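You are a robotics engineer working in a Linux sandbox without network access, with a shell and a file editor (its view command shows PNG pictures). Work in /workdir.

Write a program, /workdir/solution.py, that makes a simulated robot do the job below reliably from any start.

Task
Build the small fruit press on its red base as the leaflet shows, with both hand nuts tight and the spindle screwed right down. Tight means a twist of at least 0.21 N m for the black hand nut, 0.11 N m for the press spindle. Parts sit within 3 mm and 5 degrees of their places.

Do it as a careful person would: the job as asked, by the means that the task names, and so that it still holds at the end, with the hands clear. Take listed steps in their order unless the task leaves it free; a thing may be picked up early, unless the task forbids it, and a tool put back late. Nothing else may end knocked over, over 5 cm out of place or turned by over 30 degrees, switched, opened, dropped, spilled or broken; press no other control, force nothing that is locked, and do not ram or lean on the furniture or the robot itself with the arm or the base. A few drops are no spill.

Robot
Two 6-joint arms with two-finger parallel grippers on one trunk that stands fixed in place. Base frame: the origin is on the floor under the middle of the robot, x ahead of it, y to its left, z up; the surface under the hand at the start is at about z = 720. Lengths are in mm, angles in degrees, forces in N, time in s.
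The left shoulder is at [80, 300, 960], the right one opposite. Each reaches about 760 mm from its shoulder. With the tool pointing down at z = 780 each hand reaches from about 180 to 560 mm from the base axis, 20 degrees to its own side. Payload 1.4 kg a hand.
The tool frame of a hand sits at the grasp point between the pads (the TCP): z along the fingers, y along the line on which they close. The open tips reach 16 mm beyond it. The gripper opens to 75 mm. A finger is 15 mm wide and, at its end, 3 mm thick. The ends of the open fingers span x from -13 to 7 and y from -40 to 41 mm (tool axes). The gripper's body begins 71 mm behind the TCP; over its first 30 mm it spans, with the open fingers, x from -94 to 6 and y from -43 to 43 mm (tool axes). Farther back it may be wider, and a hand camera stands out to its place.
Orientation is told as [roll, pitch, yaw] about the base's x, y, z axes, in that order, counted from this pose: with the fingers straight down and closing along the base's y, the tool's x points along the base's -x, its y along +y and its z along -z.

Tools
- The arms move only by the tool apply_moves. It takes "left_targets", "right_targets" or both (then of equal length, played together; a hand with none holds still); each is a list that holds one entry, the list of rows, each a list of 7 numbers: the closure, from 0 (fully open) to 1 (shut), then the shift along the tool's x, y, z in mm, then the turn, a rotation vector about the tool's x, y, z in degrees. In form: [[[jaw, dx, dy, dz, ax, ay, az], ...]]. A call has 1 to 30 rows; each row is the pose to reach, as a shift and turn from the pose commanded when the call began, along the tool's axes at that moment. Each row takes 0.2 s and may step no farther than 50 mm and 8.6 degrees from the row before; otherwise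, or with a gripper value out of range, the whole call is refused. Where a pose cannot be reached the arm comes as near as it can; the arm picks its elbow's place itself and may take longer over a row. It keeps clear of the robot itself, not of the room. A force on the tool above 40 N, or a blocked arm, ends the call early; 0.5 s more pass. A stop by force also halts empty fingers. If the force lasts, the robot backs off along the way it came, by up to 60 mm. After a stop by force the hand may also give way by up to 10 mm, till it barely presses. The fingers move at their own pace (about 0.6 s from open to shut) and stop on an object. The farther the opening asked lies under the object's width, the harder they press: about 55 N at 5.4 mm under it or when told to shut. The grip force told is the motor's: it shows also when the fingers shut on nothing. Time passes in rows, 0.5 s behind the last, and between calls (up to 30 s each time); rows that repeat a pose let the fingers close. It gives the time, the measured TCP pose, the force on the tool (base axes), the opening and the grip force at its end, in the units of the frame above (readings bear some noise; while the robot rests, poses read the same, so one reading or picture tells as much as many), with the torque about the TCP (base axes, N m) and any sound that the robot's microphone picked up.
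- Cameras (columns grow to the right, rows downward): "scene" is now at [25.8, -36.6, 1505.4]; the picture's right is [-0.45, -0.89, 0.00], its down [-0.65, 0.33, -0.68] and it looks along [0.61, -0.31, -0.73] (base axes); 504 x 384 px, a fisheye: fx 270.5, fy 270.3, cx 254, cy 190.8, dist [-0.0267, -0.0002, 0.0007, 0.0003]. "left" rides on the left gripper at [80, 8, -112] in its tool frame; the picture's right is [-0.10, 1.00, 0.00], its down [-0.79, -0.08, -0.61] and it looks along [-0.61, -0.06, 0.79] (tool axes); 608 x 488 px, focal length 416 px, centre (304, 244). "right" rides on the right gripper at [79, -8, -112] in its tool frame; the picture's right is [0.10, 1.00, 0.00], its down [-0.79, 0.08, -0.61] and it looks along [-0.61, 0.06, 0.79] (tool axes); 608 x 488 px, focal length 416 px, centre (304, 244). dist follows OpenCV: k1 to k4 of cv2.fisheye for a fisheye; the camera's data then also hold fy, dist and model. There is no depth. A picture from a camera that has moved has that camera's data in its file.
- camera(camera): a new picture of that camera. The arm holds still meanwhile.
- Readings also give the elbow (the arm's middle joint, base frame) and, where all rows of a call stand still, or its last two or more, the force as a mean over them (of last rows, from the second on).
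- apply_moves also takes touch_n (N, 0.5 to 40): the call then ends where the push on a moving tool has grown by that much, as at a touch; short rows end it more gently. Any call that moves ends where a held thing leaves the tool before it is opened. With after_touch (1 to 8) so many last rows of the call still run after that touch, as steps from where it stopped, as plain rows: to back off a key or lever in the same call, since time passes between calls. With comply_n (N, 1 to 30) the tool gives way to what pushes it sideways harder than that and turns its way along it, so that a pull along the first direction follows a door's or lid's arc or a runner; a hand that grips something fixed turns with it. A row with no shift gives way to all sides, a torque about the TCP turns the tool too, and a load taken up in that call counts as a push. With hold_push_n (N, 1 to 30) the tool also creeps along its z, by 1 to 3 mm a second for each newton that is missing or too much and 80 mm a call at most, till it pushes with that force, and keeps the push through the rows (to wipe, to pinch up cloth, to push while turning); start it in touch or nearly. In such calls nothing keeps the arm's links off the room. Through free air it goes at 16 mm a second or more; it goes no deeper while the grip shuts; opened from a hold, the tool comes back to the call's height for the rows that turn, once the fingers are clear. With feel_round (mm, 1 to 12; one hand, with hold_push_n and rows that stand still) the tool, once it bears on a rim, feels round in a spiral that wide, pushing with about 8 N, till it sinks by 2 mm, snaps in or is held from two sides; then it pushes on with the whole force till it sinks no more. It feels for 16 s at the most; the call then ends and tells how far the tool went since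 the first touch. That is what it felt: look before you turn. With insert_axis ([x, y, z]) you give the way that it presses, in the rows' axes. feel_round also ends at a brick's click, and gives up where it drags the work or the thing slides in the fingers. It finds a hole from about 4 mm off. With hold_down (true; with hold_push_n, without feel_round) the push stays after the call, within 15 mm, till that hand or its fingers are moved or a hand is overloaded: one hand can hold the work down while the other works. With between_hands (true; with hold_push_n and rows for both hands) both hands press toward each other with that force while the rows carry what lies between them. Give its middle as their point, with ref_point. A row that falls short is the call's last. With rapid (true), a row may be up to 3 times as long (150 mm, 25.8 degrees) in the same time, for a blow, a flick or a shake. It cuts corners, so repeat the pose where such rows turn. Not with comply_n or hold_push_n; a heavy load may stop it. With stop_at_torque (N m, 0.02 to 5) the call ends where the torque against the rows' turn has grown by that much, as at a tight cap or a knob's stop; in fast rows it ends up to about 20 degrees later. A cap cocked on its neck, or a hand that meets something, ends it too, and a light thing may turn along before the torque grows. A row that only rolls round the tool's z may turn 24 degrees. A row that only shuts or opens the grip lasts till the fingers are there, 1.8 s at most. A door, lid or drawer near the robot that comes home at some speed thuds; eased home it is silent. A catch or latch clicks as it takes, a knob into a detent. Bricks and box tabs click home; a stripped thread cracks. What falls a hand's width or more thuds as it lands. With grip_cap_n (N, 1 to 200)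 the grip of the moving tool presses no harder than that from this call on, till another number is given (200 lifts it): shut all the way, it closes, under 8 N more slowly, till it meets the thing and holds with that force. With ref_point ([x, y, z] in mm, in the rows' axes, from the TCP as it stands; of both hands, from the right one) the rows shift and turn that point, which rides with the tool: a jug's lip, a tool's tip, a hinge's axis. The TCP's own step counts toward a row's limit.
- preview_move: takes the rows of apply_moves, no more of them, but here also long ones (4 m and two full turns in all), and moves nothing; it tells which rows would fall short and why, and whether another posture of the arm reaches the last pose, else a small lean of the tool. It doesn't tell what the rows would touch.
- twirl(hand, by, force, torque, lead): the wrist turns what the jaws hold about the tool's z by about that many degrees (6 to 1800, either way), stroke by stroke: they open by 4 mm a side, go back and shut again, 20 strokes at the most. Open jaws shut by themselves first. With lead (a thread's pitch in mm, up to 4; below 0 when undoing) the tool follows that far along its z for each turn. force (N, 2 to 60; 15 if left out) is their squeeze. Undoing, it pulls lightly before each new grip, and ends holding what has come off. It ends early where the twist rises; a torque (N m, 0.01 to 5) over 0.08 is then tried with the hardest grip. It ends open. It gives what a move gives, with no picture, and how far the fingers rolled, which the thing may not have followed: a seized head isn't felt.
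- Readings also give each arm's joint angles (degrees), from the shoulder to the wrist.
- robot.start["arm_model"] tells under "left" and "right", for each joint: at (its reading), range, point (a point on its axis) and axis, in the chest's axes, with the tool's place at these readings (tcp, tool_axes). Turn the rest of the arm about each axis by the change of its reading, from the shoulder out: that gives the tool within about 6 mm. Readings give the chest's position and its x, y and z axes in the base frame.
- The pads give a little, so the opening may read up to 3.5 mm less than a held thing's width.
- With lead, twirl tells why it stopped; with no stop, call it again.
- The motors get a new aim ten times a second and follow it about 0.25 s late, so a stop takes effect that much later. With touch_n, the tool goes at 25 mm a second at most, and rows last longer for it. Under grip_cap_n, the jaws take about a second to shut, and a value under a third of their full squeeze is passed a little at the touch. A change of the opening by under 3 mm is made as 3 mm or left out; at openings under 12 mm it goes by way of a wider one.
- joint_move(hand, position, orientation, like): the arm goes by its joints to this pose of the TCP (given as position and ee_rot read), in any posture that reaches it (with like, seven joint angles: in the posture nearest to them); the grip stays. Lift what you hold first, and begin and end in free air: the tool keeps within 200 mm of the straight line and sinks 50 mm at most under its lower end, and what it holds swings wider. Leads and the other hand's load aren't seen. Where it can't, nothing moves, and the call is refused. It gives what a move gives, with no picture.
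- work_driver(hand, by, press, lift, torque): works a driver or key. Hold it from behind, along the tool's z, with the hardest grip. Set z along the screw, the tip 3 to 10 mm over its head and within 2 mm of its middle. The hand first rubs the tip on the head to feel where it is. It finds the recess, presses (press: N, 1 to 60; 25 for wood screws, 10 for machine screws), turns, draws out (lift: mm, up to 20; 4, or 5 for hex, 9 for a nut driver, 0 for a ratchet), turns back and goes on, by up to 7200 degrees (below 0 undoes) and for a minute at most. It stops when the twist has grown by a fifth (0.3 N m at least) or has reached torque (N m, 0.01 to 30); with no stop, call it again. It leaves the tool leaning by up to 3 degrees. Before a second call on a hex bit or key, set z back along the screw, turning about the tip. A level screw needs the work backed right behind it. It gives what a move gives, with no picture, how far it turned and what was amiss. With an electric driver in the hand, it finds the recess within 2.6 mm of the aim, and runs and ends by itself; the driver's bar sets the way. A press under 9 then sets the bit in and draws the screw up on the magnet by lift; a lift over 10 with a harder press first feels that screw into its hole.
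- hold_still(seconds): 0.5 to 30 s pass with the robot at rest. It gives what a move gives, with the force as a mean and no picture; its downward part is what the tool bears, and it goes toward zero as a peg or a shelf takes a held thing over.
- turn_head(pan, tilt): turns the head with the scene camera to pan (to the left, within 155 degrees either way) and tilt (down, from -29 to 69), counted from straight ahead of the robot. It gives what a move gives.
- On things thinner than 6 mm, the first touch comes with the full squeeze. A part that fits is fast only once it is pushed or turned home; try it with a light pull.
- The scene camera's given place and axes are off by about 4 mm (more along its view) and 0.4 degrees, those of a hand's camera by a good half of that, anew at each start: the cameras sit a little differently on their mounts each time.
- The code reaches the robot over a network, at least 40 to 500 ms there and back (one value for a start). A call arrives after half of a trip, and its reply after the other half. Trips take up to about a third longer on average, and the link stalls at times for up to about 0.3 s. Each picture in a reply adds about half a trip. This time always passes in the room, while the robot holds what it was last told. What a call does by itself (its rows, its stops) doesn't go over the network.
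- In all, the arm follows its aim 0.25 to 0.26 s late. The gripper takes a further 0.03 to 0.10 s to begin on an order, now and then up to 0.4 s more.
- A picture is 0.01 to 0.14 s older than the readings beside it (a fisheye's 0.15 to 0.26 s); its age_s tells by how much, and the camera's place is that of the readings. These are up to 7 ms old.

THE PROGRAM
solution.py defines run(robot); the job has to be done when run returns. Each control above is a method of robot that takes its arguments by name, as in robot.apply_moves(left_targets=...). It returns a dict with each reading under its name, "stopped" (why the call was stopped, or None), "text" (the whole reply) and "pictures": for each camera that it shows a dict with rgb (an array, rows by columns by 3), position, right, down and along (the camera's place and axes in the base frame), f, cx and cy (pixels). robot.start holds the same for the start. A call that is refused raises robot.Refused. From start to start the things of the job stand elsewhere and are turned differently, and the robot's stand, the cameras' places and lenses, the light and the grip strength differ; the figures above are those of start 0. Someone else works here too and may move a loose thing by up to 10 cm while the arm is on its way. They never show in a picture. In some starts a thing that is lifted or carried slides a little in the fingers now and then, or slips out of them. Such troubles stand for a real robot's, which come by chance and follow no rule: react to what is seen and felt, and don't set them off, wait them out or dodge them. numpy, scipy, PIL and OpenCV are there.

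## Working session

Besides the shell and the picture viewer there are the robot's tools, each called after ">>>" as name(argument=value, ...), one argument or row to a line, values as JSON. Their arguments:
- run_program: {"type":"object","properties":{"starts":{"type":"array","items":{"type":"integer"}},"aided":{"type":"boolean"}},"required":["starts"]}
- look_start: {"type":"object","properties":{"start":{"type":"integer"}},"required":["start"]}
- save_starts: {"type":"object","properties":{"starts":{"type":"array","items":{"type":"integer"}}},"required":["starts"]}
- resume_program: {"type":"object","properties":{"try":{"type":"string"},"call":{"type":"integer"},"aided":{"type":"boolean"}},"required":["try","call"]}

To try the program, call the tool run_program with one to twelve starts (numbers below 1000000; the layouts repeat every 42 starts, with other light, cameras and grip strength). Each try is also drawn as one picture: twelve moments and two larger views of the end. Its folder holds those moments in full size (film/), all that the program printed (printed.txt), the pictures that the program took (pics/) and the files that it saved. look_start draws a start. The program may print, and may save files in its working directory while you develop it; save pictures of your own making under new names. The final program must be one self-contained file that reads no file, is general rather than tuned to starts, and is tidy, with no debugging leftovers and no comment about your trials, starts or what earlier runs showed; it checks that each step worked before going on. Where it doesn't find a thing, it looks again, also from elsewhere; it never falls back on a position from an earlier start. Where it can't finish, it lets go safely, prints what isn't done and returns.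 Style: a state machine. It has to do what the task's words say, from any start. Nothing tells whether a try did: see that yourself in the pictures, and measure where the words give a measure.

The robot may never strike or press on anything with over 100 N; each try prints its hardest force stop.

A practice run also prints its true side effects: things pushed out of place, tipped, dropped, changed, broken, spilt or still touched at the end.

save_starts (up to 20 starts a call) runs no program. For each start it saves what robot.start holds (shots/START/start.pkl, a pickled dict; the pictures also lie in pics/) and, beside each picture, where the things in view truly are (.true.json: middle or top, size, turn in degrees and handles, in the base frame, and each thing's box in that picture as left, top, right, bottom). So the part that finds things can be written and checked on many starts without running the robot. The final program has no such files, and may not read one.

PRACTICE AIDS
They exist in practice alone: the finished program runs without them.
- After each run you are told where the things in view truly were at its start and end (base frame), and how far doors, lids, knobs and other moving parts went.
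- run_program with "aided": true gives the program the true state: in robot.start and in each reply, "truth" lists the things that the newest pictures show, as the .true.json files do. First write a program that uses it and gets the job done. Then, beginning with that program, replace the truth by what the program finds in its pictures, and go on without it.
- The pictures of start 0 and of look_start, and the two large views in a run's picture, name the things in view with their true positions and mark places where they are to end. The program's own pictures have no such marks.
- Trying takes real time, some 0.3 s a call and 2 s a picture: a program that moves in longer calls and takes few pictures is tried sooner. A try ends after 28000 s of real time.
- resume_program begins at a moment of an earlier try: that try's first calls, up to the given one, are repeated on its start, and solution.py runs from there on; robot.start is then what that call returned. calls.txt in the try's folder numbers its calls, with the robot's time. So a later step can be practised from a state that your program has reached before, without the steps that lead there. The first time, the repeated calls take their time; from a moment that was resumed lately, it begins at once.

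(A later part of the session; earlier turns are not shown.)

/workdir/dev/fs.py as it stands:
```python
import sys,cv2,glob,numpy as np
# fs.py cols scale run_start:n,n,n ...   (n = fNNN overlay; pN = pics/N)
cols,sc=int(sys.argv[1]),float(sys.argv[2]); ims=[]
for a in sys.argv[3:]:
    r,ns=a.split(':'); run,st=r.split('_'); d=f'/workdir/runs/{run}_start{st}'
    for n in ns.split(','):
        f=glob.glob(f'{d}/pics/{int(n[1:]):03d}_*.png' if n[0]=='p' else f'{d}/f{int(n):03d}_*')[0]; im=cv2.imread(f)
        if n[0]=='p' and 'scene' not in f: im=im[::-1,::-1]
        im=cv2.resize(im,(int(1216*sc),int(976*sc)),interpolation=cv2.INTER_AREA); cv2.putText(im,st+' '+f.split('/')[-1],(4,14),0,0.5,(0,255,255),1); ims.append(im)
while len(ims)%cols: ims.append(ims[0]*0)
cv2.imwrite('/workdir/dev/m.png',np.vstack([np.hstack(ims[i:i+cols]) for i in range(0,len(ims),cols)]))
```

```bash
cd /workdir; cat dev/tb.sh; for s in 16 17 18; do echo == $s; grep -E "TROUBLE|STOCK|SLID|STOP|TRUE|TEXT" runs/031_start$s/log.txt | cut -c1-330 | head -50; done
```

```text
#!/bin/bash
# tb.sh run start before [nth] [after]
f=/workdir/runs/$1_start$2/log.txt
awk '/-> f/{printf " %s",$2; next}{printf "\n%s",$0}' $f | grep -v -E "STATE|CHECKPOINT|TEXT" | sed -E 's/ +/ /g; s/\[ /[/g' > /tmp/l.txt
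n=$(grep -n TROUBLE /tmp/l.txt | sed -n ${4:-1}p | cut -d: -f1)
sed -n "$((n-$3>0?n-$3:1)),$((n+${5:-0}))p" /tmp/l.txt | cut -c1-190
== 16
137 STOCK missing [] [('sta', 381, 107, 728, 0), ('sta', 424, 106, 728, 0), ('sta', 467, 106, 728, 0), ('sta', 510, 105, 728, 0), ('sta', 553, 105, 728, 0), ('sta', 327, -231, 728, 0), ('sta', 370, -232, 728, 1), ('sta', 413, -233, 728, 0), ('sta', 456, -233, 728, 0), ('sta', 499, -234, 728, 0), ('cro', 310, -43, 718, 1), ('hoo'
1040 SLID
1077 SLID
1126 SLID
1239 SLID
1311 SLID
1417 TROUBLE the stave does not go in
1436 SLID
1618 TROUBLE the stave is not in its place
1682 STOCK missing ['stave'] [('cro', 310, -43, 718, 1), ('hoo', 431, -371, 719, 1), ('plu', 589, -395, 719, 0), ('nut', 368, 214, 725, 0), ('nut', 431, 235, 720, 7), ('spi', 498, 218, 725, -1), ('cap', 309, 231, 725, 1)]
1682   TRUE [('stave', 358, -186, 743, -47, 72), ('stave', 411, -58, 796, 0, 0), ('stave', 423, -20, 796, -36, 0), ('stave', 455, -119, 796, 72, 0), ('stave', 456, 3, 796, 108, 0), ('stave', 495, -119, 796, -72, 0), ('stave', 495, 2, 796, 72, 0), ('stave', 527, -95, 796, -36, 0), ('stave', 527, -21, 796, 36, 0), ('stave', 539, -
1779 STOCK missing ['stave'] [('cro', 310, -43, 719, 1), ('hoo', 431, -371, 719, 1), ('plu', 589, -395, 719, 0), ('nut', 368, 214, 725, 0), ('nut', 427, 234, 726, 1), ('spi', 498, 218, 725, -1), ('cap', 309, 231, 725, 1)]
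1779   TRUE [('stave', 358, -186, 743, -47, 72), ('stave', 411, -58, 796, 0, 0), ('stave', 423, -20, 796, -36, 0), ('stave', 455, -119, 796, 72, 0), ('stave', 456, 3, 796, 108, 0), ('stave', 495, -119, 796, -72, 0), ('stave', 495, 2, 796, 72, 0), ('stave', 527, -95, 796, -36, 0), ('stave', 527, -21, 796, 36, 0), ('stave', 539, -
1886 STOCK missing ['stave'] [('cro', 310, -43, 719, 1), ('hoo', 431, -371, 719, 1), ('plu', 589, -394, 719, 0), ('nut', 368, 214, 726, 0), ('nut', 427, 234, 726, 1), ('spi', 498, 218, 725, -1), ('cap', 309, 231, 725, 1)]
1886   TRUE [('stave', 358, -186, 743, -47, 72), ('stave', 411, -58, 796, 0, 0), ('stave', 423, -20, 796, -36, 0), ('stave', 455, -119, 796, 72, 0), ('stave', 456, 3, 796, 108, 0), ('stave', 495, -119, 796, -72, 0), ('stave', 495, 2, 796, 72, 0), ('stave', 527, -95, 796, -36, 0), ('stave', 527, -21, 796, 36, 0), ('stave', 539, -
== 17
136 STOCK missing ['stave'] [('sta', 362, 137, 728, 0), ('sta', 405, 137, 728, 0), ('sta', 448, 136, 728, 0), ('sta', 491, 135, 728, 0), ('sta', 534, 134, 728, 1), ('sta', 405, 137, 728, 0), ('sta', 448, 136, 728, 0), ('sta', 491, 135, 728, 0), ('sta', 534, 134, 728, 1), ('cro', 309, -37, 719, 1), ('hoo', 363, -371, 720, 1), ('p
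136   TRUE [('stave', 312, -231, 778, 0, 0), ('stave', 355, -231, 778, 0, 0), ('stave', 360, 141, 778, -2, 0), ('stave', 398, -230, 778, 0, 0), ('stave', 403, 140, 778, -2, 0), ('stave', 441, -230, 778, 0, 0), ('stave', 446, 139, 778, -2, 0), ('stave', 484, -230, 778, 0, 0), ('stave', 489, 138, 778, -2, 0), ('stave', 532, 136, 7
237 STOCK missing [] [('sta', 314, -233, 728, 0), ('sta', 357, -233, 728, 0), ('sta', 400, -232, 728, 0), ('sta', 443, -232, 728, 0), ('sta', 486, -232, 728, 0), ('sta', 362, 137, 728, 0), ('sta', 405, 136, 728, 0), ('sta', 448, 135, 728, 0), ('sta', 491, 135, 728, 0), ('sta', 534, 134, 728, 0), ('cro', 309, -38, 719, 1), ('hoo'
523 SLID
831 SLID
1577 TROUBLE the left arm can't reach there
1580 TROUBLE the left arm can't reach there
1583 TROUBLE the left arm can't reach there
1586 TROUBLE the left arm can't reach there
1953   TEXT 630 stopped in row 16 (left hand): the torque grew by the amount asked; the commanded pose is now the measured one
1953 STOP stopped in row 16 (left hand): the torque grew by the amount asked; the commanded pose is now the measured one []
2480   TEXT 780 stopped in row 10 (right hand): the torque grew by the amount asked; the commanded pose is now the measured one
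2480 STOP stopped in row 10 (right hand): the torque grew by the amount asked; the commanded pose is now the measured one []
== 18
134 STOCK missing [] [('sta', 338, 131, 728, 1), ('sta', 381, 129, 728, 1), ('sta', 424, 127, 728, 1), ('sta', 467, 125, 728, 1), ('sta', 510, 123, 728, 1), ('sta', 363, -242, 728, 0), ('sta', 406, -238, 728, 1), ('sta', 449, -234, 728, 1), ('sta', 492, -230, 728, 0), ('sta', 535, -227, 728, 0), ('cro', 322, -42, 719, 1), ('hoo'
285   TEXT 88 stopped in row 20 (right hand): the held thing left the tool; the commanded pose is now the measured one
285 STOP stopped in row 20 (right hand): the held thing left the tool; the commanded pose is now the measured one []
285 TROUBLE the right arm was stopped: stopped in row 20 (right hand): the held thing left the tool; the commanded pose is now the measured one
351 STOCK missing [] [('sta', 338, 131, 728, 0), ('sta', 381, 129, 728, 0), ('sta', 424, 127, 728, 0), ('sta', 467, 125, 728, 0), ('sta', 510, 123, 728, 0), ('sta', 338, 131, 728, 0), ('sta', 381, 129, 728, 0), ('sta', 424, 127, 728, 0), ('sta', 467, 125, 728, 0), ('sta', 510, 123, 728, 0), ('cro', 322, -42, 719, 1), ('hoo', 384
380 TROUBLE the stave is not where it was
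445 STOCK missing [] [('sta', 338, 131, 728, 0), ('sta', 381, 129, 728, 0), ('sta', 424, 127, 728, 0), ('sta', 467, 125, 728, 0), ('sta', 510, 123, 728, 0), ('sta', 338, 131, 728, 0), ('sta', 381, 129, 728, 0), ('sta', 424, 127, 728, 0), ('sta', 467, 125, 728, 0), ('sta', 510, 123, 728, 0), ('cro', 322, -42, 718, 1), ('hoo', 384
474 TROUBLE the stave is not where it was
543 STOCK missing [] [('sta', 338, 131, 728, 0), ('sta', 381, 129, 728, 0), ('sta', 424, 127, 728, 0), ('sta', 467, 125, 728, 0), ('sta', 510, 123, 728, 0), ('sta', 338, 131, 728, 0), ('sta', 381, 129, 728, 0), ('sta', 424, 127, 728, 0), ('sta', 467, 125, 728, 0), ('sta', 510, 123, 728, 0), ('cro', 322, -42, 718, 1), ('hoo', 384
574 TROUBLE the stave is not where it was
643 STOCK missing [] [('sta', 338, 131, 728, 0), ('sta', 381, 129, 728, 0), ('sta', 424, 127, 728, 0), ('sta', 467, 125, 728, 0), ('sta', 510, 123, 728, 0), ('sta', 338, 131, 728, 0), ('sta', 381, 129, 728, 0), ('sta', 424, 127, 728, 0), ('sta', 467, 125, 728, 0), ('sta', 510, 123, 728, 0), ('cro', 322, -42, 718, 1), ('hoo', 384
674 TROUBLE the stave is not where it was
743 STOCK missing [] [('sta', 338, 131, 728, 0), ('sta', 381, 129, 728, 0), ('sta', 424, 127, 728, 0), ('sta', 467, 125, 728, 0), ('sta', 510, 123, 728, 0), ('sta', 338, 130, 728, 0), ('sta', 381, 129, 728, 0), ('sta', 424, 127, 728, 0), ('sta', 467, 125, 728, 0), ('sta', 510, 123, 728, 0), ('cro', 322, -42, 719, 1), ('hoo', 384
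774 TROUBLE the stave is not where it was
839 STOCK missing [] [('sta', 338, 130, 728, 0), ('sta', 381, 129, 728, 0), ('sta', 424, 127, 728, 0), ('sta', 467, 125, 728, 0), ('sta', 510, 123, 728, 0), ('sta', 338, 131, 728, 0), ('sta', 381, 129, 728, 0), ('sta', 424, 127, 728, 0), ('sta', 467, 125, 728, 0), ('sta', 510, 123, 728, 1), ('cro', 322, -42, 719, 1), ('hoo', 384
866 TROUBLE the stave is not where it was
931 STOCK missing [] [('sta', 338, 130, 728, 0), ('sta', 381, 129, 728, 0), ('sta', 424, 127, 728, 0), ('sta', 467, 125, 728, 0), ('sta', 510, 123, 728, 0), ('sta', 338, 130, 728, 0), ('sta', 381, 129, 728, 0), ('sta', 424, 127, 728, 0), ('sta', 467, 125, 728, 0), ('sta', 510, 123, 728, 0), ('cro', 322, -42, 719, 1), ('hoo', 384
962 TROUBLE the stave is not where it was
1026 STOCK missing [] [('sta', 338, 131, 728, 1), ('sta', 381, 129, 728, 1), ('sta', 424, 127, 728, 1), ('sta', 467, 125, 728, 1), ('sta', 510, 123, 728, 1), ('sta', 338, 131, 728, 1), ('sta', 381, 129, 728, 1), ('sta', 424, 127, 728, 1), ('sta', 467, 125, 728, 1), ('sta', 510, 123, 728, 1), ('cro', 322, -42, 719, 1), ('hoo', 38
1055 TROUBLE the stave is not where it was
1120 STOCK missing [] [('sta', 338, 130, 728, 0), ('sta', 381, 129, 728, 0), ('sta', 424, 127, 728, 0), ('sta', 467, 125, 728, 0), ('sta', 510, 123, 728, 0), ('sta', 338, 131, 728, 1), ('sta', 381, 129, 728, 1), ('sta', 424, 127, 728, 1), ('sta', 467, 125, 728, 1), ('sta', 510, 123, 728, 1), ('cro', 322, -42, 719, 1), ('hoo', 38
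1149 TROUBLE the stave is not where it was
1213 STOCK missing [] [('sta', 339, 131, 728, 1), ('sta', 381, 129, 728, 1), ('sta', 424, 127, 728, 1), ('sta', 467, 125, 728, 1), ('sta', 510, 123, 728, 1), ('sta', 338, 130, 728, 1), ('sta', 381, 129, 728, 1), ('sta', 424, 127, 728, 0), ('sta', 467, 125, 728, 0), ('sta', 510, 123, 728, 0), ('cro', 322, -42, 719, 1), ('hoo', 38
1240 TROUBLE the stave is not where it was
1306 STOCK missing [] [('sta', 338, 131, 728, 1), ('sta', 381, 129, 728, 1), ('sta', 424, 127, 728, 1), ('sta', 467, 125, 728, 1), ('sta', 510, 123, 728, 1), ('sta', 338, 130, 728, 1), ('sta', 381, 129, 728, 0), ('sta', 424, 127, 728, 0), ('sta', 467, 125, 728, 1), ('sta', 510, 123, 728, 1), ('cro', 322, -42, 719, 1), ('hoo', 38
1336 TROUBLE the stave is not where it was
1400 STOCK missing [] [('sta', 338, 131, 728, 0), ('sta', 381, 129, 728, 0), ('sta', 424, 127, 728, 0), ('sta', 467, 125, 728, 0), ('sta', 510, 123, 728, 0), ('sta', 338, 131, 728, 0), ('sta', 381, 129, 728, 0), ('sta', 424, 127, 728, 0), ('sta', 467, 125, 728, 0), ('sta', 510, 123, 728, 0), ('cro', 322, -42, 719, 1), ('hoo', 38
1429 TROUBLE the stave is not where it was
1493 STOCK missing [] [('sta', 338, 131, 728, 0), ('sta', 381, 129, 728, 0), ('sta', 424, 127, 728, 0), ('sta', 467, 125, 728, 0), ('sta', 510, 123, 728, 1), ('sta', 338, 131, 728, 0), ('sta', 381, 129, 728, 0), ('sta', 424, 127, 728, 0), ('sta', 467, 125, 728, 0), ('sta', 510, 123, 728, 1), ('cro', 322, -42, 719, 1), ('hoo', 38
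1523 TROUBLE the stave is not where it was
1587 STOCK missing [] [('sta', 339, 131, 728, 1), ('sta', 381, 129, 728, 1), ('sta', 424, 127, 728, 1), ('sta', 467, 125, 728, 1), ('sta', 510, 123, 728, 1), ('sta', 338, 130, 728, 1), ('sta', 381, 129, 728, 1), ('sta', 424, 127, 728, 0), ('sta', 467, 125, 728, 0), ('sta', 510, 123, 728, 1), ('cro', 322, -42, 719, 1), ('hoo', 38
1616 TROUBLE the stave is not where it was
1684 STOCK missing [] [('sta', 338, 130, 728, 0), ('sta', 381, 129, 728, 0), ('sta', 424, 127, 728, 0), ('sta', 467, 125, 728, 0), ('sta', 510, 123, 728, 0), ('sta', 338, 130, 728, 0), ('sta', 381, 129, 728, 0), ('sta', 424, 127, 728, 0), ('sta', 467, 125, 728, 0), ('sta', 510, 123, 728, 0), ('cro', 322, -42, 719, 1), ('hoo', 38
1716 TROUBLE the stave is not where it was
```

View /workdir/runs/031_start17/film.png

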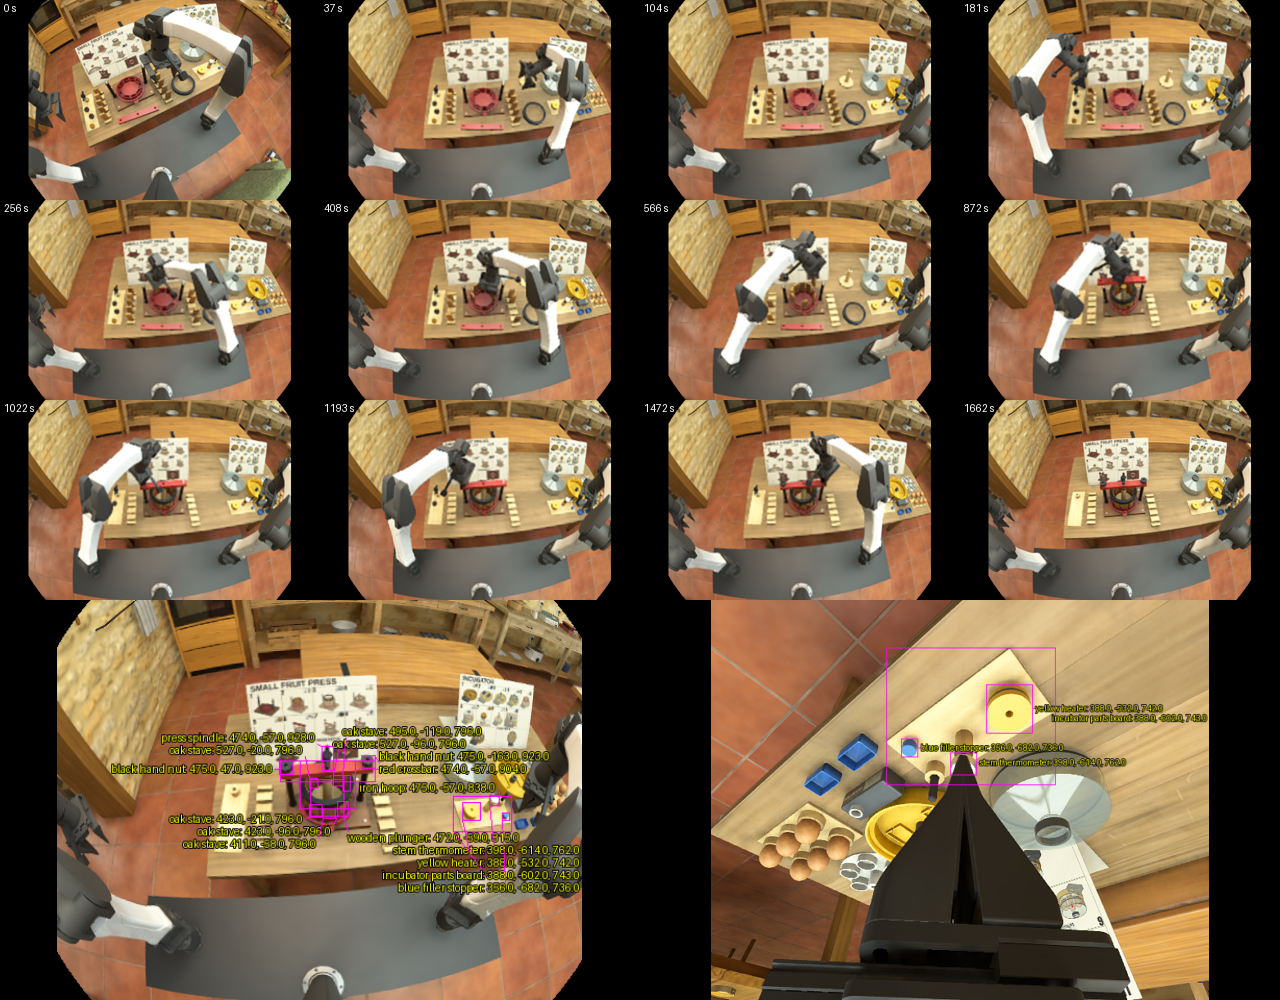

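```bash
cd /workdir; dev/tb.sh 031 17 22 1 30; echo ......; awk '/-> f/{printf " %s",$2; next}{printf "\n%s",$0}' runs/031_start17/log.txt | sed -E 's/ +/ /g; s/\[ /[/g' | tail -95 | cut -c1-170
```

```text
1506 base left [0.51 0.01 0.04 0. 0.05 0.01] [6] [0.75]
1506 fit crossbar [-1.95 -1.94 -1.09 0.45 -0.14 0.18] [95] [0.91] f071
1506 CHECK crossbar [-1.95 -1.94 -1.09 0.45 -0.14 0.18] [95] [0.91]
1507 MOVE nut left 20.94 32 25 [425.11 230.96 725.91] [477.39 44.29 913. ] 140.0
1510 route 2 8.42 [45. 45.]
1516 fit nut [0.48 -0.27 -0.9 0.02 -0.03 0. ] [61] [0.81] f072
1519 fit nut [0.63 -0.03 -0.17 -0.01 0.04 0. ] [63] [0.84] f073
1522 grasp err [-0.78 0.84 -0.14 -0.35 -0.13 0.1 ]
1525 opening 30.4
1529 lifted [425.65 231.19 779.67] 30.4 [1.2 0.6 -1.4]
1529 route 4 2.94 [26.19 5.76]
1538 HELD [-0.32 1.65 0.22] 1 est 0.5 op 30.4
1539 load nut [-0.25 -0.01 0.18 -0. 0.14 0. ] [45] [0.9] wide [-0.29 -0.01 0.24 -0. 0.13 0. ] [45] [0.9] op 30.4 f074
1539 base left [1.04 1.13 0.93 -0.08 0.06 0.08] [18 40] [0.86 0.69]
1539 hover [2.67 -0.48 23.52 -0.32 -0.24 -0.02]
1552 creep [1.31 0.45 8.01] [3. -2. 3.5]
1554 creep [0.99 0.5 8.02] [0.2 -1.4 1.6]
1554 landed [0. 0.] [0.99 0.5 8.02 -0.1 -0.25 -0.5 ] [0.2 -1.4 1.6]
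1568 creep [-2.14 1.21 7.92] [-10.4 3.4 -6.2]
1571 creep [-2.33 1.37 8.25] [-4.3 0.8 -3.8]
1573 creep [-2.29 1.49 8.44] [0. 0.3 -2.3]
1573 turned 6.67 pulled [-2.29 1.49 8.44 -0.39 0.4 -0.53] [0. 0.3 -2.3]
1577 TROUBLE the left arm can't reach there
1580 TROUBLE the left arm can't reach there
1583 TROUBLE the left arm can't reach there
1586 TROUBLE the left arm can't reach there
1587 SCREW left 25 140.0
1589 route 10 0.14 [4.18 16.77]
1595 base left [1. 3.71 0.27 0.44 0.01 -0.11] [73 153] [0.88 0.93]
1595 gauge nut [0.32 -0.99 1.3 0. ] [62] [0.83] h 9.46 f075
1613 stroke 1 -139.72 8.87 [0.04 0.02 0.07] 30.0
1639 stroke 2 -139.71 8.29 [-0.05 0.17 0.06] 30.2
1661 stroke 3 -139.57 7.71 [0. -0.03 0.04] 30.4
1671 base left [0.92 -0.81 0.61 -0.09 0.02 0.02] [22 46] [1. 0.94]
1671 gauge nut [0.6 -0.73 -0.32 0. ] [64] [0.85] h 7.39 f076
1687 stroke 4 -139.52 6.81 [0.03 0.07 0.05] 30.8
1709 stroke 5 -139.66 6.22 [-0.03 0.05 -0.01] 31.0
1736 stroke 6 -139.47 5.64 [0.12 0.16 0.05] 31.2
1757 stroke 7 -139.03 5.06 [0.11 0.27 0.04] 30.8
1767 base left [0.17 -0.27 -0.03 -0.04 -0.1 -0.02] [22 47] [0.96 0.94]
1767 gauge nut [1.03 -0.48 -0.23 0. ] [58] [0.77] h 4.83 f077
1781 stroke 8 -139.33 4.25 [0. -0.02 0.09] 30.8
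1804 stroke 9 -139.39 3.67 [0.03 -0.06 0.04] 30.2
1831 stroke 10 -139.42 3.09 [0.15 0.11 0.07] 29.2
1856 stroke 11 -139.64 2.51 [0.08 0.2 0.06] 29.2
1868 base left [0.54 0.2 0.35 -0.03 0.02 -0.06] [24 46] [1. 0.94]
1868 gauge nut [0.86 -0.4 0.11 0. ] [57] [0.76] h 2.61 f078
1883 stroke 12 -139.42 2.03 [0.07 -0.14 0.03] 29.6
1906 stroke 13 -139.56 1.45 [0.05 -0.19 0.02] 29.6
1930 stroke 14 -139.73 0.87 [-0.01 0.19 0.01] 29.6
1953 STOP stopped in row 16 (left hand): the torque grew by the amount asked; the commanded pose is now the measured one []
1953 stroke 15 -103.27 0.44 [0.06 -0.06 -0.08] 29.2
1958 twist 3.0 0.71 [-0.08 -0.43 0.31]
......
2160 base right [0.31 0.2 0.63 0.15 -0.06 0.08] [152 92] [0.87 1. ]
2160 gauge nut [-0.56 -1.24 -0.36 -0. ] [61] [0.81] h 6.83 f084
2177 stroke 4 -139.61 6.25 [0.2 -0.31 0.1 ] 29.2
2201 stroke 5 -139.66 5.67 [0.07 -0.09 0.04] 29.4
2228 stroke 6 -139.24 5.09 [-0.1 0.13 0.04] 29.2
2253 stroke 7 -139.37 4.51 [-0.01 0.12 0.01] 29.2
2263 base right [0.57 0.56 0.46 0.05 -0. -0.01] [154 91] [0.92 0.99]
2263 gauge nut [-0.48 -1.07 0.07 0. ] [65] [0.87] h 4.58 f085
2280 stroke 8 -139.28 4.0 [0.23 -0.03 0.05] 29.2
2306 stroke 9 -139.31 3.42 [0.01 -0.05 0.04] 29.2
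2330 stroke 10 -139.28 2.83 [-0.03 0.13 0.02] 29.2
2350 stroke 11 -139.61 2.25 [0.05 0.06 0.06] 29.6
2359 base right [0.2 -0. 0. 0.02 0. -0.03] [153 88] [0.89 1. ]
2359 gauge nut [-0.35 -0.98 0.01 -0. ] [66] [0.88] h 2.26 f086
2378 stroke 12 -139.5 1.68 [-0.07 0.05 0.01] 29.2
2408 stroke 13 -139.5 1.1 [-0.06 0.32 0.07] 29.2
2436 stroke 14 -138.86 0.52 [-0.13 0.21 0.04] 29.2
2464 stroke 15 -139.03 -0.06 [0.05 0.01 0.06] 29.2
2472 base right [-0.31 0.09 -0.27 0.02 0.06 -0.04] [150 88] [0.89 1. ]
2472 gauge nut [-0.54 -1.2 0.22 0. ] [61] [0.81] h 0.16 f087
2480 TEXT 780 stopped in row 10 (right hand): the torque grew by the amount asked; the commanded pose is now the measured one
2480 STOP stopped in row 10 (right hand): the torque grew by the amount asked; the commanded pose is now the measured one []
2480 stroke 16 -61.93 -0.1 [0.17 0. -0.02] 29.2
2484 twist 3.0 0.84 [-0.19 0.02 0.4 ]
2486 twist 6.0 2.84 [0.05 0.41 0.46]
2488 twist 9.0 5.44 [0.2 0.05 0.57]
2494 base right [-1.28 0.59 0.74 0.11 0.32 0.16] [71 120] [0.8 0.98]
2494 gauge nut [-0.95 -1.09 0.57 0. ] [67] [0.89] h 0.47 f088
2494 STATE tick_off t 1529.3 call 789
2494 CHECKPOINT s1 call 789 t 1529.3
2494 STATE choose t 1529.3 call 789
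2495 MOVE spindle left 8.7 28 35 [555.29 234.49 725.44] [477.61 -60.71 890.3 ] 70.0
2495 STATE fetch t 1529.3 call 789
2495 route 1 7.09 [22.37 45. ]
2499 route 9 15.45 [45. 45.]
2503 fit spindle [0.95 -0.82 -0.3 -0.11 -0.33 -0.63] [65] [0.82] f089
2505 fit spindle [-0.29 0.73 0.27 0.01 0.03 -0.02] [58] [0.76] f090
2508 grasp err [-0.59 -0.49 0.51 -0. -0.25 -0.09]
2510 opening 27.2
2513 lifted [545.61 235.33 844.72] 27.2 [0.3 0.4 -3.6]
2513 STATE bring t 1548.9 call 800
2513 route 2 7.35 [23.39 31.79]
2520 load spindle [0.72 -0.2 -0.27 0.11 -1.97 -0.07] [47] [0.7] wide [0.5 -0.31 0.03 0.05 -2.52 -0.07] [51] [0.77] op 27.2 f091
2520 base left [-0.2 0.18 0.02 -0.06 -0.01 -0.03] [2 8] [1. 0.12]
2520 hover [0.1 -0.65 46.24 0.64 -0.58 -0.2 ]
2520 STATE fit t 1553.1 call 802
2528 creep [-0.15 0.42 22.77] [2. -2. 3.5]
2531 creep [-0.16 0.49 22.52] [-0.8 0.7 0.2]
2531 landed [0. 0.] [-0.16 0.49 22.52 -0.29 -0.01 -0.02] [-0.8 0.7 0.2]
2537 load spindle [1.16 -0.04 -0.85 0.13 -1.78 -0.09] [52] [0.76] wide [0.72 -0.23 -0.31 0.07 -2.43 -0.09] [50] [0.75] op 27.2 f092
2544 creep [-0.53 0.29 11.12] [2. -1.6 2.7]
2547 creep [-0.44 0.24 10.89] [0.1 -0.5 -0.3]
2547 landed [0. 0.] [-0.44 0.24 10.89 -0.19 -0.52 -0.02] [0.1 -0.5 -0.3]
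2554 creep [-0.14 1.35 12.17] [0.9 -1. -1.1]
2557 creep [-0.39 1.37 12.09] [-2.9 1.7 -5.8]
2559 creep [-0.6 1.6 12.13] [-3.1 1.6 -5.1]
2559 turned 10.07 pulled [-0.6 1.6 12.13 -0.12 0.27 0.12] [-3.1 1.6 -5.1]
2559 STATE let_go t 1578.4 call 820
2564 STATE screw_spindle t 1582.8 call 823
2564 CHECKPOINT crank call 823 t 1582.8
2564 route 1 10.84 [29.59 45. ]
2569 route 1 4.96 [45. 13.86]
2573 base right [0.77 0.92 1.12 -0.18 0.09 0.03] [18 77] [1. 0.91]
2573 gauge spindle [-0.43 1.81 -0.55 98.6 ] [83] [0.95] h 10.99 f093
2580 crank 148.91 10.12 12.27 [28.44 5.52 14.21] [1.8 1.6 1.7]
2584 crank -31.09 9.24 10.52 [-25.95 -4.22 11.16] [-3.2 -3. -1.1]
2588 crank 148.91 8.37 12.06 [29.05 5.53 12.82] [1.9 1.4 0.8]
2592 crank -31.09 7.49 9.43 [-25.36 -3.63 10.23] [-4.4 -3.9 -1.8]
2596 crank 148.91 6.62 11.99 [29.05 5.49 11.2 ] [7. 4.4 2.3]
2600 crank -31.09 5.74 8.94 [-25.72 -3.46 9.16] [-1.9 -2.1 -1.1]
2604 crank 148.91 4.87 13.42 [28.64 6.16 9.25] [7. 6.3 2.1]
2608 crank -31.09 3.99 10.27 [-24.71 -3.91 8.3 ] [-4.3 -3.1 -0.1]
2612 crank 148.91 3.12 11.78 [28.32 5.25 7.17] [4. 3.4 0.7]
2616 crank -31.09 2.24 8.81 [-25.64 -3.39 5.12] [-4.5 -4.4 -3.5]
2619 crank -121.09 1.81 4.06 [-1.2 24.74 1.04] [-7.3 -2.7 -2.6]
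2622 crank 148.91 1.37 13.34 [28.41 6.07 5.37] [5.9 3.7 1. ]
2624 crank 58.91 0.93 9.78 [3.56 -23.81 7.61] [4.8 1.8 1.7]
2627 crank -31.09 0.49 28.37 [-20.75 -10.61 5.77] [-2.1 -4.1 -0.3]
2629 crank -121.09 0.06 114.38 [-19.97 -8.52 3.58] [-7. -6.9 4.8]
2632 push 4 3.76 [-23.15 -8.13 8.45] [2.2 -4. 0.8] 0.1
2635 push 7 67.15 [-35.82 34.64 19.56] [0.5 0.3 0.5] -0.01
2638 crank -163.85 -0.38 5.85 [19.29 24.52 1.27] [-1.8 -0.1 -0.5]
2640 crank 106.15 -0.82 66.04 [26. 10.5 8.22] [5.1 7.4 0.5]
2643 push 4 1.99 [28.03 10.21 8.64] [-1.2 4.1 1.1] 0.14
2645 push 7 4.85 [28.64 8.84 8.4 ] [-3.2 6.9 0.9] 0.24
2648 push 10 10.37 [29.69 6.11 8.17] [-3.4 8.1 1.5] 0.28
2656 route 3 3.15 [11.66 6.59]
2658 base right [0.92 1.11 0.86 -0.15 0.17 0.03] [18 83] [1. 0.92]
2659 gauge spindle [-0.59 1.87 1.32 173.64] [74] [0.94] h 1.32 f094
2659 STATE tick_off t 1657.3 call 860
2659 CHECKPOINT s0 call 860 t 1657.3
2659 STATE choose t 1657.3 call 860
2659 STATE finish t 1657.3 call 860
2659 route 1 4.88 [13.53 45. ]
2662 END 0 ["the left arm can't reach there", "the left arm can't reach there", "the left arm can't reach there", "the left arm can't reach there"]
```

```bash
cd /workdir
awk '/-> f/{printf " %s",$2; next}{printf "\n%s",$0}' runs/031_start16/log.txt | grep -v -E "CHECKPOINT|TEXT|creep|route|  base" | sed -E 's/ +/ /g; s/\[ /[/g' | awk '$1>=985 && $1<1625' | cut -c1-175
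```

```text
991 STATE check t 582.1 call 342
992 fit stave [0.18 -0.25 0.12 0.46 -0.05 0.11] [51] [0.84] f044
992 CHECK stave [0.18 -0.25 0.12 0.46 -0.05 0.11] [51] [0.84]
992 STATE tick_off t 582.1 call 343
992 STATE choose t 582.1 call 343
992 MOVE stave left 6.17 12 30 [510.37 105.57 728. ] [424.63 -97.76 746. ] 0.0
992 STATE fetch t 582.1 call 343
1006 fit stave [1.37 -1.11 0.63 0.08 -0.08 -0.02] [80] [0.93] f045
1009 fit stave [-0.22 -0.78 -0.04 0.05 -0.07 0.01] [92] [0.98] f046
1014 grasp err [0.12 -0.24 -0.14 -0.05 -0.05 -0.05]
1016 opening 11.2
1019 lifted [512.5 109. 870.67] 10.5 [0.5 0.3 -0.3]
1019 STATE bring t 604.4 call 356
1029 HELD [1.65 -2.37 -16.8 ] 1 est 0.31 op 10.5
1030 load stave [0.5 0.41 -1.41 -0.08 0.72 0.13] [60] [0.77] wide [-2.9 0.43 -9.04 -0.1 0.97 0.17] [58] [0.81] op 10.5 f047
1030 hover [0.88 0.72 126.74 -0.49 0.33 0.23]
1039 HELD [2.8 -4.03 -17.41] 0 est 0.33 op 10.5
1040 load stave [0.05 0.05 0.41 -0.14 0.02 -0. ] [40] [0.74] wide [7.89 0.07 14.86 -0.2 1.19 0.04] [46] [0.85] op 10.5
1040 SLID f048
1040 hover [-1.31 2.65 22.57 -0.05 0.11 0.11]
1040 STATE fit t 614.6 call 361
1047 start [-1.4 -6.14 29.85 -5.02 0.16 -0.18]
1060 righted [1.9 16.73 19.02 1.93 0.14 -0.28]
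1067 rock 0 [1.72 12.95 17.4 -0.38 0.11 0.07] [-0.2 -0.1 4.8]
1076 HELD [-4.1 4.46 -0.42] 10 est 1.03 op 10.5
1077 load stave [-1.18 -0.11 -0.67 -0.21 -0.96 0.16] [41] [0.68] wide [-1.59 0.06 -3.29 -0.14 -1.93 0.03] [46] [0.78] op 10.5
1077 SLID f049
1083 start [2.33 -1.82 31.49 -4.23 -0.41 -0.17]
1089 rock 1 [0.98 10.54 28.88 -3.43 -0.15 -0.35] [1.5 -3.2 3. ]
1095 HELD [-3.59 1.61 -5.18] 8 est 0.4 op 10.5
1096 load stave [1.11 -0.05 0.32 -0.05 0.37 -0.14] [45] [0.8] wide [1. 0.04 2.49 -0.26 6.36 0.1 ] [44] [0.81] op 10.5 f050
1099 start [1.57 -6.69 28.86 -5.17 0.23 -0.1 ]
1112 righted [0.6 14.12 20.5 1.78 -0.14 -0.11]
1118 rock 2 [-0.27 8.42 18.73 -0.81 0.1 0.22] [-0.4 0.3 4.5]
1125 HELD [0.26 -0.65 -4.23] 5 est 0.39 op 10.5
1126 load stave [-0.66 0.09 -0.27 -0.29 -0.45 -0. ] [31] [0.66] wide [1.53 0.01 1.45 -0.34 -0.94 -0.01] [36] [0.77] op 10.5
1126 SLID f051
1130 start [-2.12 -6.56 31.35 -4.86 -0.17 -0.02]
1149 righted [0.31 15.5 20.68 1.69 -0.15 -0.34]
1155 rock 3 [0.11 11.79 19.4 -0.5 0.08 -0.03] [-2.7 2.7 3.7]
1165 HELD [-3.6 1.15 -2.39] 8 est 0.43 op 10.5
1165 load stave [-0.24 -0.14 -0.61 -0.02 0.48 -0.1 ] [49] [0.83] wide [-0.54 -0.17 0.54 -0.18 2.94 -0.01] [52] [0.9] op 10.5 f052
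1170 start [0.71 -6.64 29.39 -4.95 -0.2 -0.04]
1188 righted [-0.22 15.29 21.7 1.61 0.16 -0.06]
1194 rock 4 [-0.89 11.22 19.9 -0.48 0.13 0.03] [0.4 -0.7 4.6]
1204 HELD [-4.51 2.39 -3.68] 10 est 0.73 op 10.5
1204 load stave [-0.73 -0.18 -0.87 -0.08 0.97 -0.11] [45] [0.82] wide [-0.78 -0.05 0.99 -0.15 7.62 0.01] [47] [0.82] op 10.5 f053
1209 start [-1.03 -5.56 29.17 -5.14 -0.07 0.04]
1223 righted [-1.47 15.29 22.17 1.94 0.36 -0.13]
1230 rock 5 [-1.79 10.4 20.39 -0.77 0.17 0.08] [0.1 -1.9 6.4]
1238 HELD [-2.88 1.08 -4.3 ] 8 est 0.16 op 10.5
1239 load stave [-0.38 -0.18 -0.24 0.22 0.98 -0.14] [43] [0.75] wide [-0.55 -0.16 2.12 0.06 8.52 -0.02] [48] [0.89] op 10.5
1239 SLID f054
1244 start [3.36 -4.96 31.59 -5.02 0.22 -0.01]
1249 rock 6 [2.65 7.95 24.37 -3.33 0.61 -0.35] [-3.9 4.1 1.4]
1256 HELD [0.26 -2.32 -0.1 ] 2 est 0.2 op 10.5
1257 load stave [-0.52 -0.13 0.77 -0.02 0.38 -0.01] [50] [0.91] wide [-1.5 -0.11 1.35 0. 1.62 0.02] [49] [0.92] op 10.5 f055
1261 start [-7.41 -5.08 26.8 -5.17 0.48 0.28]
1278 righted [-8.11 13.67 24.53 1.8 0.14 -0.13]
1283 rock 7 [-9.59 10.55 24.1 -0.19 0.19 0.15] [-0.5 1. 5.4]
1292 HELD [-2.81 1.22 0.53] 8 est 0.24 op 10.8
1293 load stave [-0.36 -0.12 -0.61 0.24 0.62 -0.11] [36] [0.63] wide [-0.97 0.13 -0.67 0.23 10.28 -0.07] [38] [0.84] op 10.8 f056
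1296 start [3.78 -6.41 29.58 -5.14 -0.12 -0.22]
1302 rock 8 [3.83 12.43 25.25 -2.96 0.16 -0.33] [-0.9 2.3 1. ]
1310 HELD [-7.38 2.97 -0.42] 14 est 0.75 op 10.8
1311 load stave [0.04 -0.29 0.01 0.06 -0.28 -0.03] [22] [0.39] wide [0.17 -0.35 -0.9 0.06 9.41 -0.09] [35] [0.67] op 10.8
1311 SLID f057
1316 start [-3.81 -1.76 33.94 -4.24 0.22 0.06]
1330 righted [-5.52 9.82 18.76 1.75 0.14 -0.15]
1337 rock 9 [-7.01 6.74 16.64 -0.55 0.19 0.49] [-0.6 1.9 5.8]
1345 HELD [-4.31 0.14 0.48] 12 est 0.28 op 10.8
1346 load stave [-0.23 0.04 0.5 -0.09 -0.32 0.07] [36] [0.67] wide [-3.74 0.04 -1.59 -0.08 0.39 0.07] [29] [0.67] op 10.8 f058
1351 start [1.17 -11.45 28.53 -5.83 -0.22 -0.09]
1357 rock 10 [0.72 7.47 24.24 -3.46 0.18 -0.17] [-1.4 0.2 4.4]
1364 HELD [-6.11 1.39 0.04] 13 est 0.99 op 10.8
1365 load stave [-0.23 -0.17 -0.48 0.01 -0.61 0.01] [25] [0.46] wide [-3.17 -0.05 -3. 0.02 -0.3 0.02] [18] [0.42] op 10.8 f059
1370 start [6.39 -5.5 29.51 -4.56 -0.2 -0.3 ]
1377 rock 11 [7.03 11.27 12.39 -3.39 0.21 0.04] [-1.4 1.5 0.2]
1384 HELD [-6.12 -0.2 0.8 ] 14 est 0.25 op 10.8
1385 load stave [-0.42 -0.17 -0.62 -0.01 -0.31 0.01] [26] [0.6] wide [-3.13 -0.08 -3.44 -0.02 -0.67 -0.02] [20] [0.53] op 10.8 f060
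1389 start [-3.2 -6.29 29.87 -5.04 -0.33 -0.17]
1404 righted [-4.06 11.91 25.08 1.15 0.04 -0.18]
1408 rock 12 [-4.76 9.51 23.9 -0.46 -0.07 0.11] [-3.4 2.9 5.8]
1416 HELD [-7.63 0.55 0.3 ] 16 est 0.23 op 10.8
1417 load stave [-1.34 -0.05 -0.88 -0.06 0.08 0.06] [27] [0.56] wide [-2.04 0.48 -1.26 -0.07 10.9 0.03] [16] [0.5] op 10.8 f061
1417 TROUBLE the stave does not go in
1417 STATE recover t 806.5 call 513
1419 STATE bring t 808.5 call 514
1435 HELD [-6.57 1.88 0.92] 17 est 0.85 op 10.8
1436 load stave [-1. -0.03 -1.11 -0.24 -0.03 0. ] [29] [0.43] wide [-3.87 0.12 -2.99 0.02 -1.33 -0.1 ] [37] [0.57] op 10.8
1436 SLID f062
1436 hover [-1.79 -2.99 126.43 0.57 -0.3 0.06]
1446 HELD [-9.36 2.44 -2.09] 17 est 0.39 op 10.8
1447 load stave [0.11 -0.05 0.2 0.03 0.03 -0.03] [21] [0.44] wide [-6.63 -0.47 -5.93 0.17 7.54 -0.06] [21] [0.58] op 10.8 f063
1447 hover [0.22 2.81 35.86 0.35 0.01 0.02]
1447 STATE fit t 824.0 call 521
1451 start [-0.39 -3.57 33.39 -4.52 0.19 -0.04]
1456 rock 0 [3.19 10.3 27.57 -3.16 -0.07 -0.46] [-1.5 2.2 2.3]
1461 HELD [-9.12 3.02 -2.17] 17 est 0.19 op 10.8
1462 load stave [-0.27 -0.14 -0.06 0.01 -0.27 0.01] [20] [0.43] wide [-4.83 -0.84 -6.33 0.06 -3.79 -0.02] [17] [0.4] op 10.8 f064
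1465 start [-0.01 -5.63 30.37 -5.02 0.17 0.1 ]
1471 rock 1 [1.08 9.45 27.55 -3.14 0.14 -0.62] [-2.5 2.5 1.3]
1476 HELD [-9.34 3.92 -2.46] 18 est 0.11 op 10.8
1476 load stave [-0.35 0.21 -0.02 -0.06 0.21 0.01] [21] [0.54] wide [-1.55 -0.55 -1.75 0.03 -10.35 -0.01] [22] [0.54] op 10.8 f065
1480 start [2. -3.29 32.06 -4.51 0.04 -0.11]
1486 rock 2 [3.7 14.24 28.15 -2.75 0.22 -0.23] [1.6 -0.7 0.8]
1489 HELD [-9.66 3.84 -2.39] 19 est 0.19 op 10.8
1490 load stave [-0.19 -0.19 -0.1 -0.02 0.24 -0.02] [17] [0.39] wide [1.13 -0.34 1.56 0.06 10.61 0. ] [14] [0.45] op 10.8 f066
1495 start [-1.58 -4.65 29.1 -4.83 0.07 0.06]
1525 righted [0.14 5.41 24.61 0.86 0.27 0.03]
1531 rock 3 [-0.53 2.51 19.99 -0.05 -0.13 0.35] [-0.1 -0.3 3.8]
1537 HELD [-11.83 8.99 -1.03] 26 est 0.32 op 10.8
1538 load stave [-1.1 -0.1 -0.45 0.04 0.52 -0.03] [15] [0.37] wide [1.35 -0.38 0.16 0.08 8.39 -0.05] [14] [0.41] op 10.8 f067
1541 start [0.7 -5.23 30.55 -4.91 0.19 -0.24]
1555 righted [3.9 4.93 12.93 1.17 0.14 0.02]
1561 rock 4 [2.77 3.88 11.39 0.05 -0.11 0.34] [-0.6 0.8 2.8]
1568 HELD [-14.68 11.56 -1.55] 31 est 0.24 op 10.8
1569 load stave [-0.68 0.28 0.03 0.06 -0.28 0.03] [19] [0.41] wide [-5.25 -0.39 -7.62 0.07 9.01 -0.06] [14] [0.47] op 10.8 f068
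1573 start [-0.73 -7.89 29.16 -5.39 0.02 -0.38]
1591 righted [4.44 20.25 9.79 2.24 0.01 -0.18]
1597 rock 5 [4.32 21.21 5.79 0.53 0.13 0.18] [0.6 1. 2.9]
1597 STATE let_go t 904.2 call 585
1605 STATE check t 908.4 call 588
1605 fit stave [0.5 -0.09 1.49 0.59 -1.22 0.9 ] [29] [0.63] f069
1605 CHECK stave [0.5 -0.09 1.49 0.59 -1.22 0.9 ] [29] [0.63]
1609 fit stave [2.93 0.3 8.71 -0.13 0.55 -1.42] [41] [0.58] f070
1609 CHECK stave [2.93 0.3 8.71 -0.13 0.55 -1.42] [41] [0.58]
1613 fit stave [1.22 1.27 3.96 -1.31 1.04 0. ] [44] [0.58] f071
1613 CHECK stave [1.22 1.27 3.96 -1.31 1.04 0. ] [44] [0.58]
1618 fit stave [2.34 0.02 8.8 -1.47 0.34 -2.17] [18] [0.5] f072
1618 CHECK stave [2.34 0.02 8.8 -1.47 0.34 -2.17] [18] [0.5]
1618 TROUBLE the stave is not in its place
1618 STATE recover t 917.1 call 595
1619 STATE survey t 918.5 call 596
```

```bash
cd /workdir; cat > dev/sum.py <<'E'
import sys,re,glob
for run in sys.argv[1:]:
  for f in sorted(glob.glob(f'/workdir/runs/{run}*/log.txt'),key=lambda s:(len(s),s)):
    out=[];cur=None
    for l in open(f):
        w=l.split()
        if len(w)<2: continue
        if w[1]=='MOVE':
            cur=dict(n=w[2][:3] if w[2]!='stave' else ('W' if w[5]=='31' else 'T'),a=w[3][0],t=w[6],k=0,x='');out.append(cur)
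        elif cur is None: continue
        elif w[1] in('rock','peck','landed'): cur['k']+=1
        elif w[1]=='SLID': cur['x']+='s'
        elif w[1]=='TROUBLE': cur['x']+='D' if ('left the tool' in l or 'emptied' in l) else '!'
        elif w[1]=='REGRIP': cur['x']+='r'
    print(f.split('/')[-2],' '.join(f"{c['n']}{c['a']}{c['t']}:{c['k']}{c['x'][:6]}" for c in out[:26]))
E
python3 dev/sum.py 031 030
```

```text
031_start16 Wr25:1 Wr30:1 Tl40:1 Wr5:1 Wl25:1 Wr30:1 Wr30:1 Tr10:1 Tr20:1 Tl30:19sssss!
031_start17 Wr30:1 Wr35:1 Wl10:1s Wr5:1 Wr10:1 Wr30:1 Wr30:1s Wl40:2 Tr25:1 Tl25:1 hoor15:1 plur25:1 capl25:1 crol35:1 nutl25:1!!!! nutl50:1 spil35:2
031_start18 Wr25:0D Wr30:0! Wr30:0! Wr30:0! Wr30:0! Wr30:0! Wr30:0! Wr30:0! Wr30:0! Wr30:0! Wr30:0! Wr30:0! Wr30:0! Wr30:0! Wr30:0! Wr30:0!
030_start4 
030_start5 Wr30:1 Wr30:1 Wr40:2 Wr5:1 Wl25:2s Wr30:1 Wr30:1 Tr10:1 Tr20:12s!!!!!
030_start6 Wr25:1 Wr30:1s Wl10:1 Wr5:1 Wl25:1 Wr35:1 Wr30:1 Tr10:2s Wl20:1 Tl25:1 hoor10:1 plur20:1 capl25:1 cror30:0! nutl25:1! nutl25:8!!!!!
030_start7 Wr30:2 Wr30:1 Wr40:1 Wr5:1 Wl25:1 Wr30:1 Wr30:2 Tr10:1 Tr20:1 Tl25:1 hoor10:1 plur25:1 capr35:1 cror35:0 nutl45:2s!!!! nutr35:7s!!!
030_start8 Wr30:1 Wr35:1 Wr40:1 Wr5:1 Wl25:2 Wr30:1 Wr30:1 Tr10:1 Tr25:1 Tl30:2 hoor10:2s plur20:1 capr25:1 cror30:0 nutl40:1!!!! nutr30:1!!!
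030_start9 Wr25:1 Wr30:1 Wr40:1 Wr5:1 Wl25:1 Wr25:1 Wr30:1 Tr10:1 Tr20:9 Tl25:1s hoor5:1s plur20:1 capr30:1 cror25:0 nutl40:2!!!!!! nutr35:1!
030_start10 Wr30:1 Wr30:1 Tl40:1 Wr5:1 Wl25:1 Wr30:1 Wr30:1 Wl45:2 Wl20:1 Tl25:1 hoor10:1 plur25:1 capr30:1 crol40:0 nutl35:2!!!!!!
030_start11 Wr30:2s Wr30:1 Wr40:1 Wr5:1 Wl20:1 Wr30:23ss! Wr30:1 Wl40:2 Tr20:15s! Tl25:1 hoor10:1 plur20:1 capl25:1 cror35:0 nutl30:1!!!!!
030_start12 Wr30:1 Wr35:1 Tl40:66s!!!!! Wr5:1 Wl25:1 Wr30:1 Wr30:1 Tr10:1 Tr25:1 Tl30:1 hoor10:1 plur30:1 capr30:1 cror35:0 nutl45:1 nutr40:1!!
030_start13 Wr30:1 Wr30:1 Tl40:2 Wr10:1 Wl25:2s Wr30:1 Wr30:1 Wl45:6 Tr25:1 Tl25:1 hoor15:0s!!!!!
030_start14 Wr30:1 Wr30:1 Tr40:1 Wr10:1 Wl25:1 Wr30:1 Wr30:2 Wl45:9 Tr25:3 Tl25:1 hoor15:0D hoor15:1 plur25:12s!!!!!
030_start15 Wr30:2s Wr30:1 Tr40:1 Wr5:1 Wl25:1 Wr30:1 Wr30:1 Wl45:2 Wl20:1 Tl25:2s hoor10:1 plur25:0! plur40:2s capl25:0!!!!!!
```

```bash
cd /workdir; python3 dev/fs.py 4 0.4 031_16:46,47,48,49,50,53,54,57; awk '/-> f/{printf " %s",$2; next}{printf "\n%s",$0}' runs/031_start18/log.txt | grep -v -E "CHECKPOINT|exam|rack|find" | sed -E 's/ +/ /g; s/\[ /[/g' | awk '$1>=250 && $1<290' | cut -c1-175; ls runs/031_start18 | head -30; grep -n "^8[6-9]\|^9[0-1]" runs/031_start18/calls.txt | cut -c1-200
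```

```text
250 MOVE stave right 12.54 31 25 [406.52 -238.29 728. ] [539.94 -16.89 746. ] 0.0
250 STATE fetch t 172.5 call 76
253 route 1 19.57 [38.32 45. ]
257 fit stave [0.01 -0.95 -0.85 -0.14 -0.05 -0.22] [45] [0.98] f001
260 fit stave [0.68 0.48 -0.4 0.07 0.06 -0.12] [36] [0.95] f002
264 grasp err [-0.56 0.28 0.83 -0.12 -0.21 -0.14]
267 opening 30.0
271 lifted [406.23 -237.56 854.13] 30.0 [0.8 0.2 -0.8]
271 STATE bring t 189.4 call 87
273 route 22 8.29 [30.18 31.43]
285 TEXT 88 stopped in row 20 (right hand): the held thing left the tool; the commanded pose is now the measured one
285 STOP stopped in row 20 (right hand): the held thing left the tool; the commanded pose is now the measured one []
285 TROUBLE the right arm was stopped: stopped in row 20 (right hand): the held thing left the tool; the commanded pose is now the measured one
285 STATE recover t 196.9 call 88
287 STATE survey t 197.9 call 89
287 route 1 10.09 [28.84 45. ]
cal.pkl
calls.txt
f001_stave.jpg
f002_stave.jpg
f003_stave.jpg
f004_stave.jpg
f005_stave.jpg
f006_stave.jpg
f007_stave.jpg
f008_stave.jpg
f009_stave.jpg
f010_stave.jpg
f011_stave.jpg
f012_stave.jpg
f013_stave.jpg
f014_stave.jpg
f015_stave.jpg
f016_stave.jpg
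f017_stave.jpg
film
film.png
log.txt
looks.pkl
pics
printed.txt
shots.pkl
solution.py
86:86 187.3 s apply_moves
87:87 189.4 s apply_moves
88:88 196.9 s apply_moves
89:89 197.9 s apply_moves
90:90 202.6 s apply_moves
91:91 203.9 s apply_moves
```

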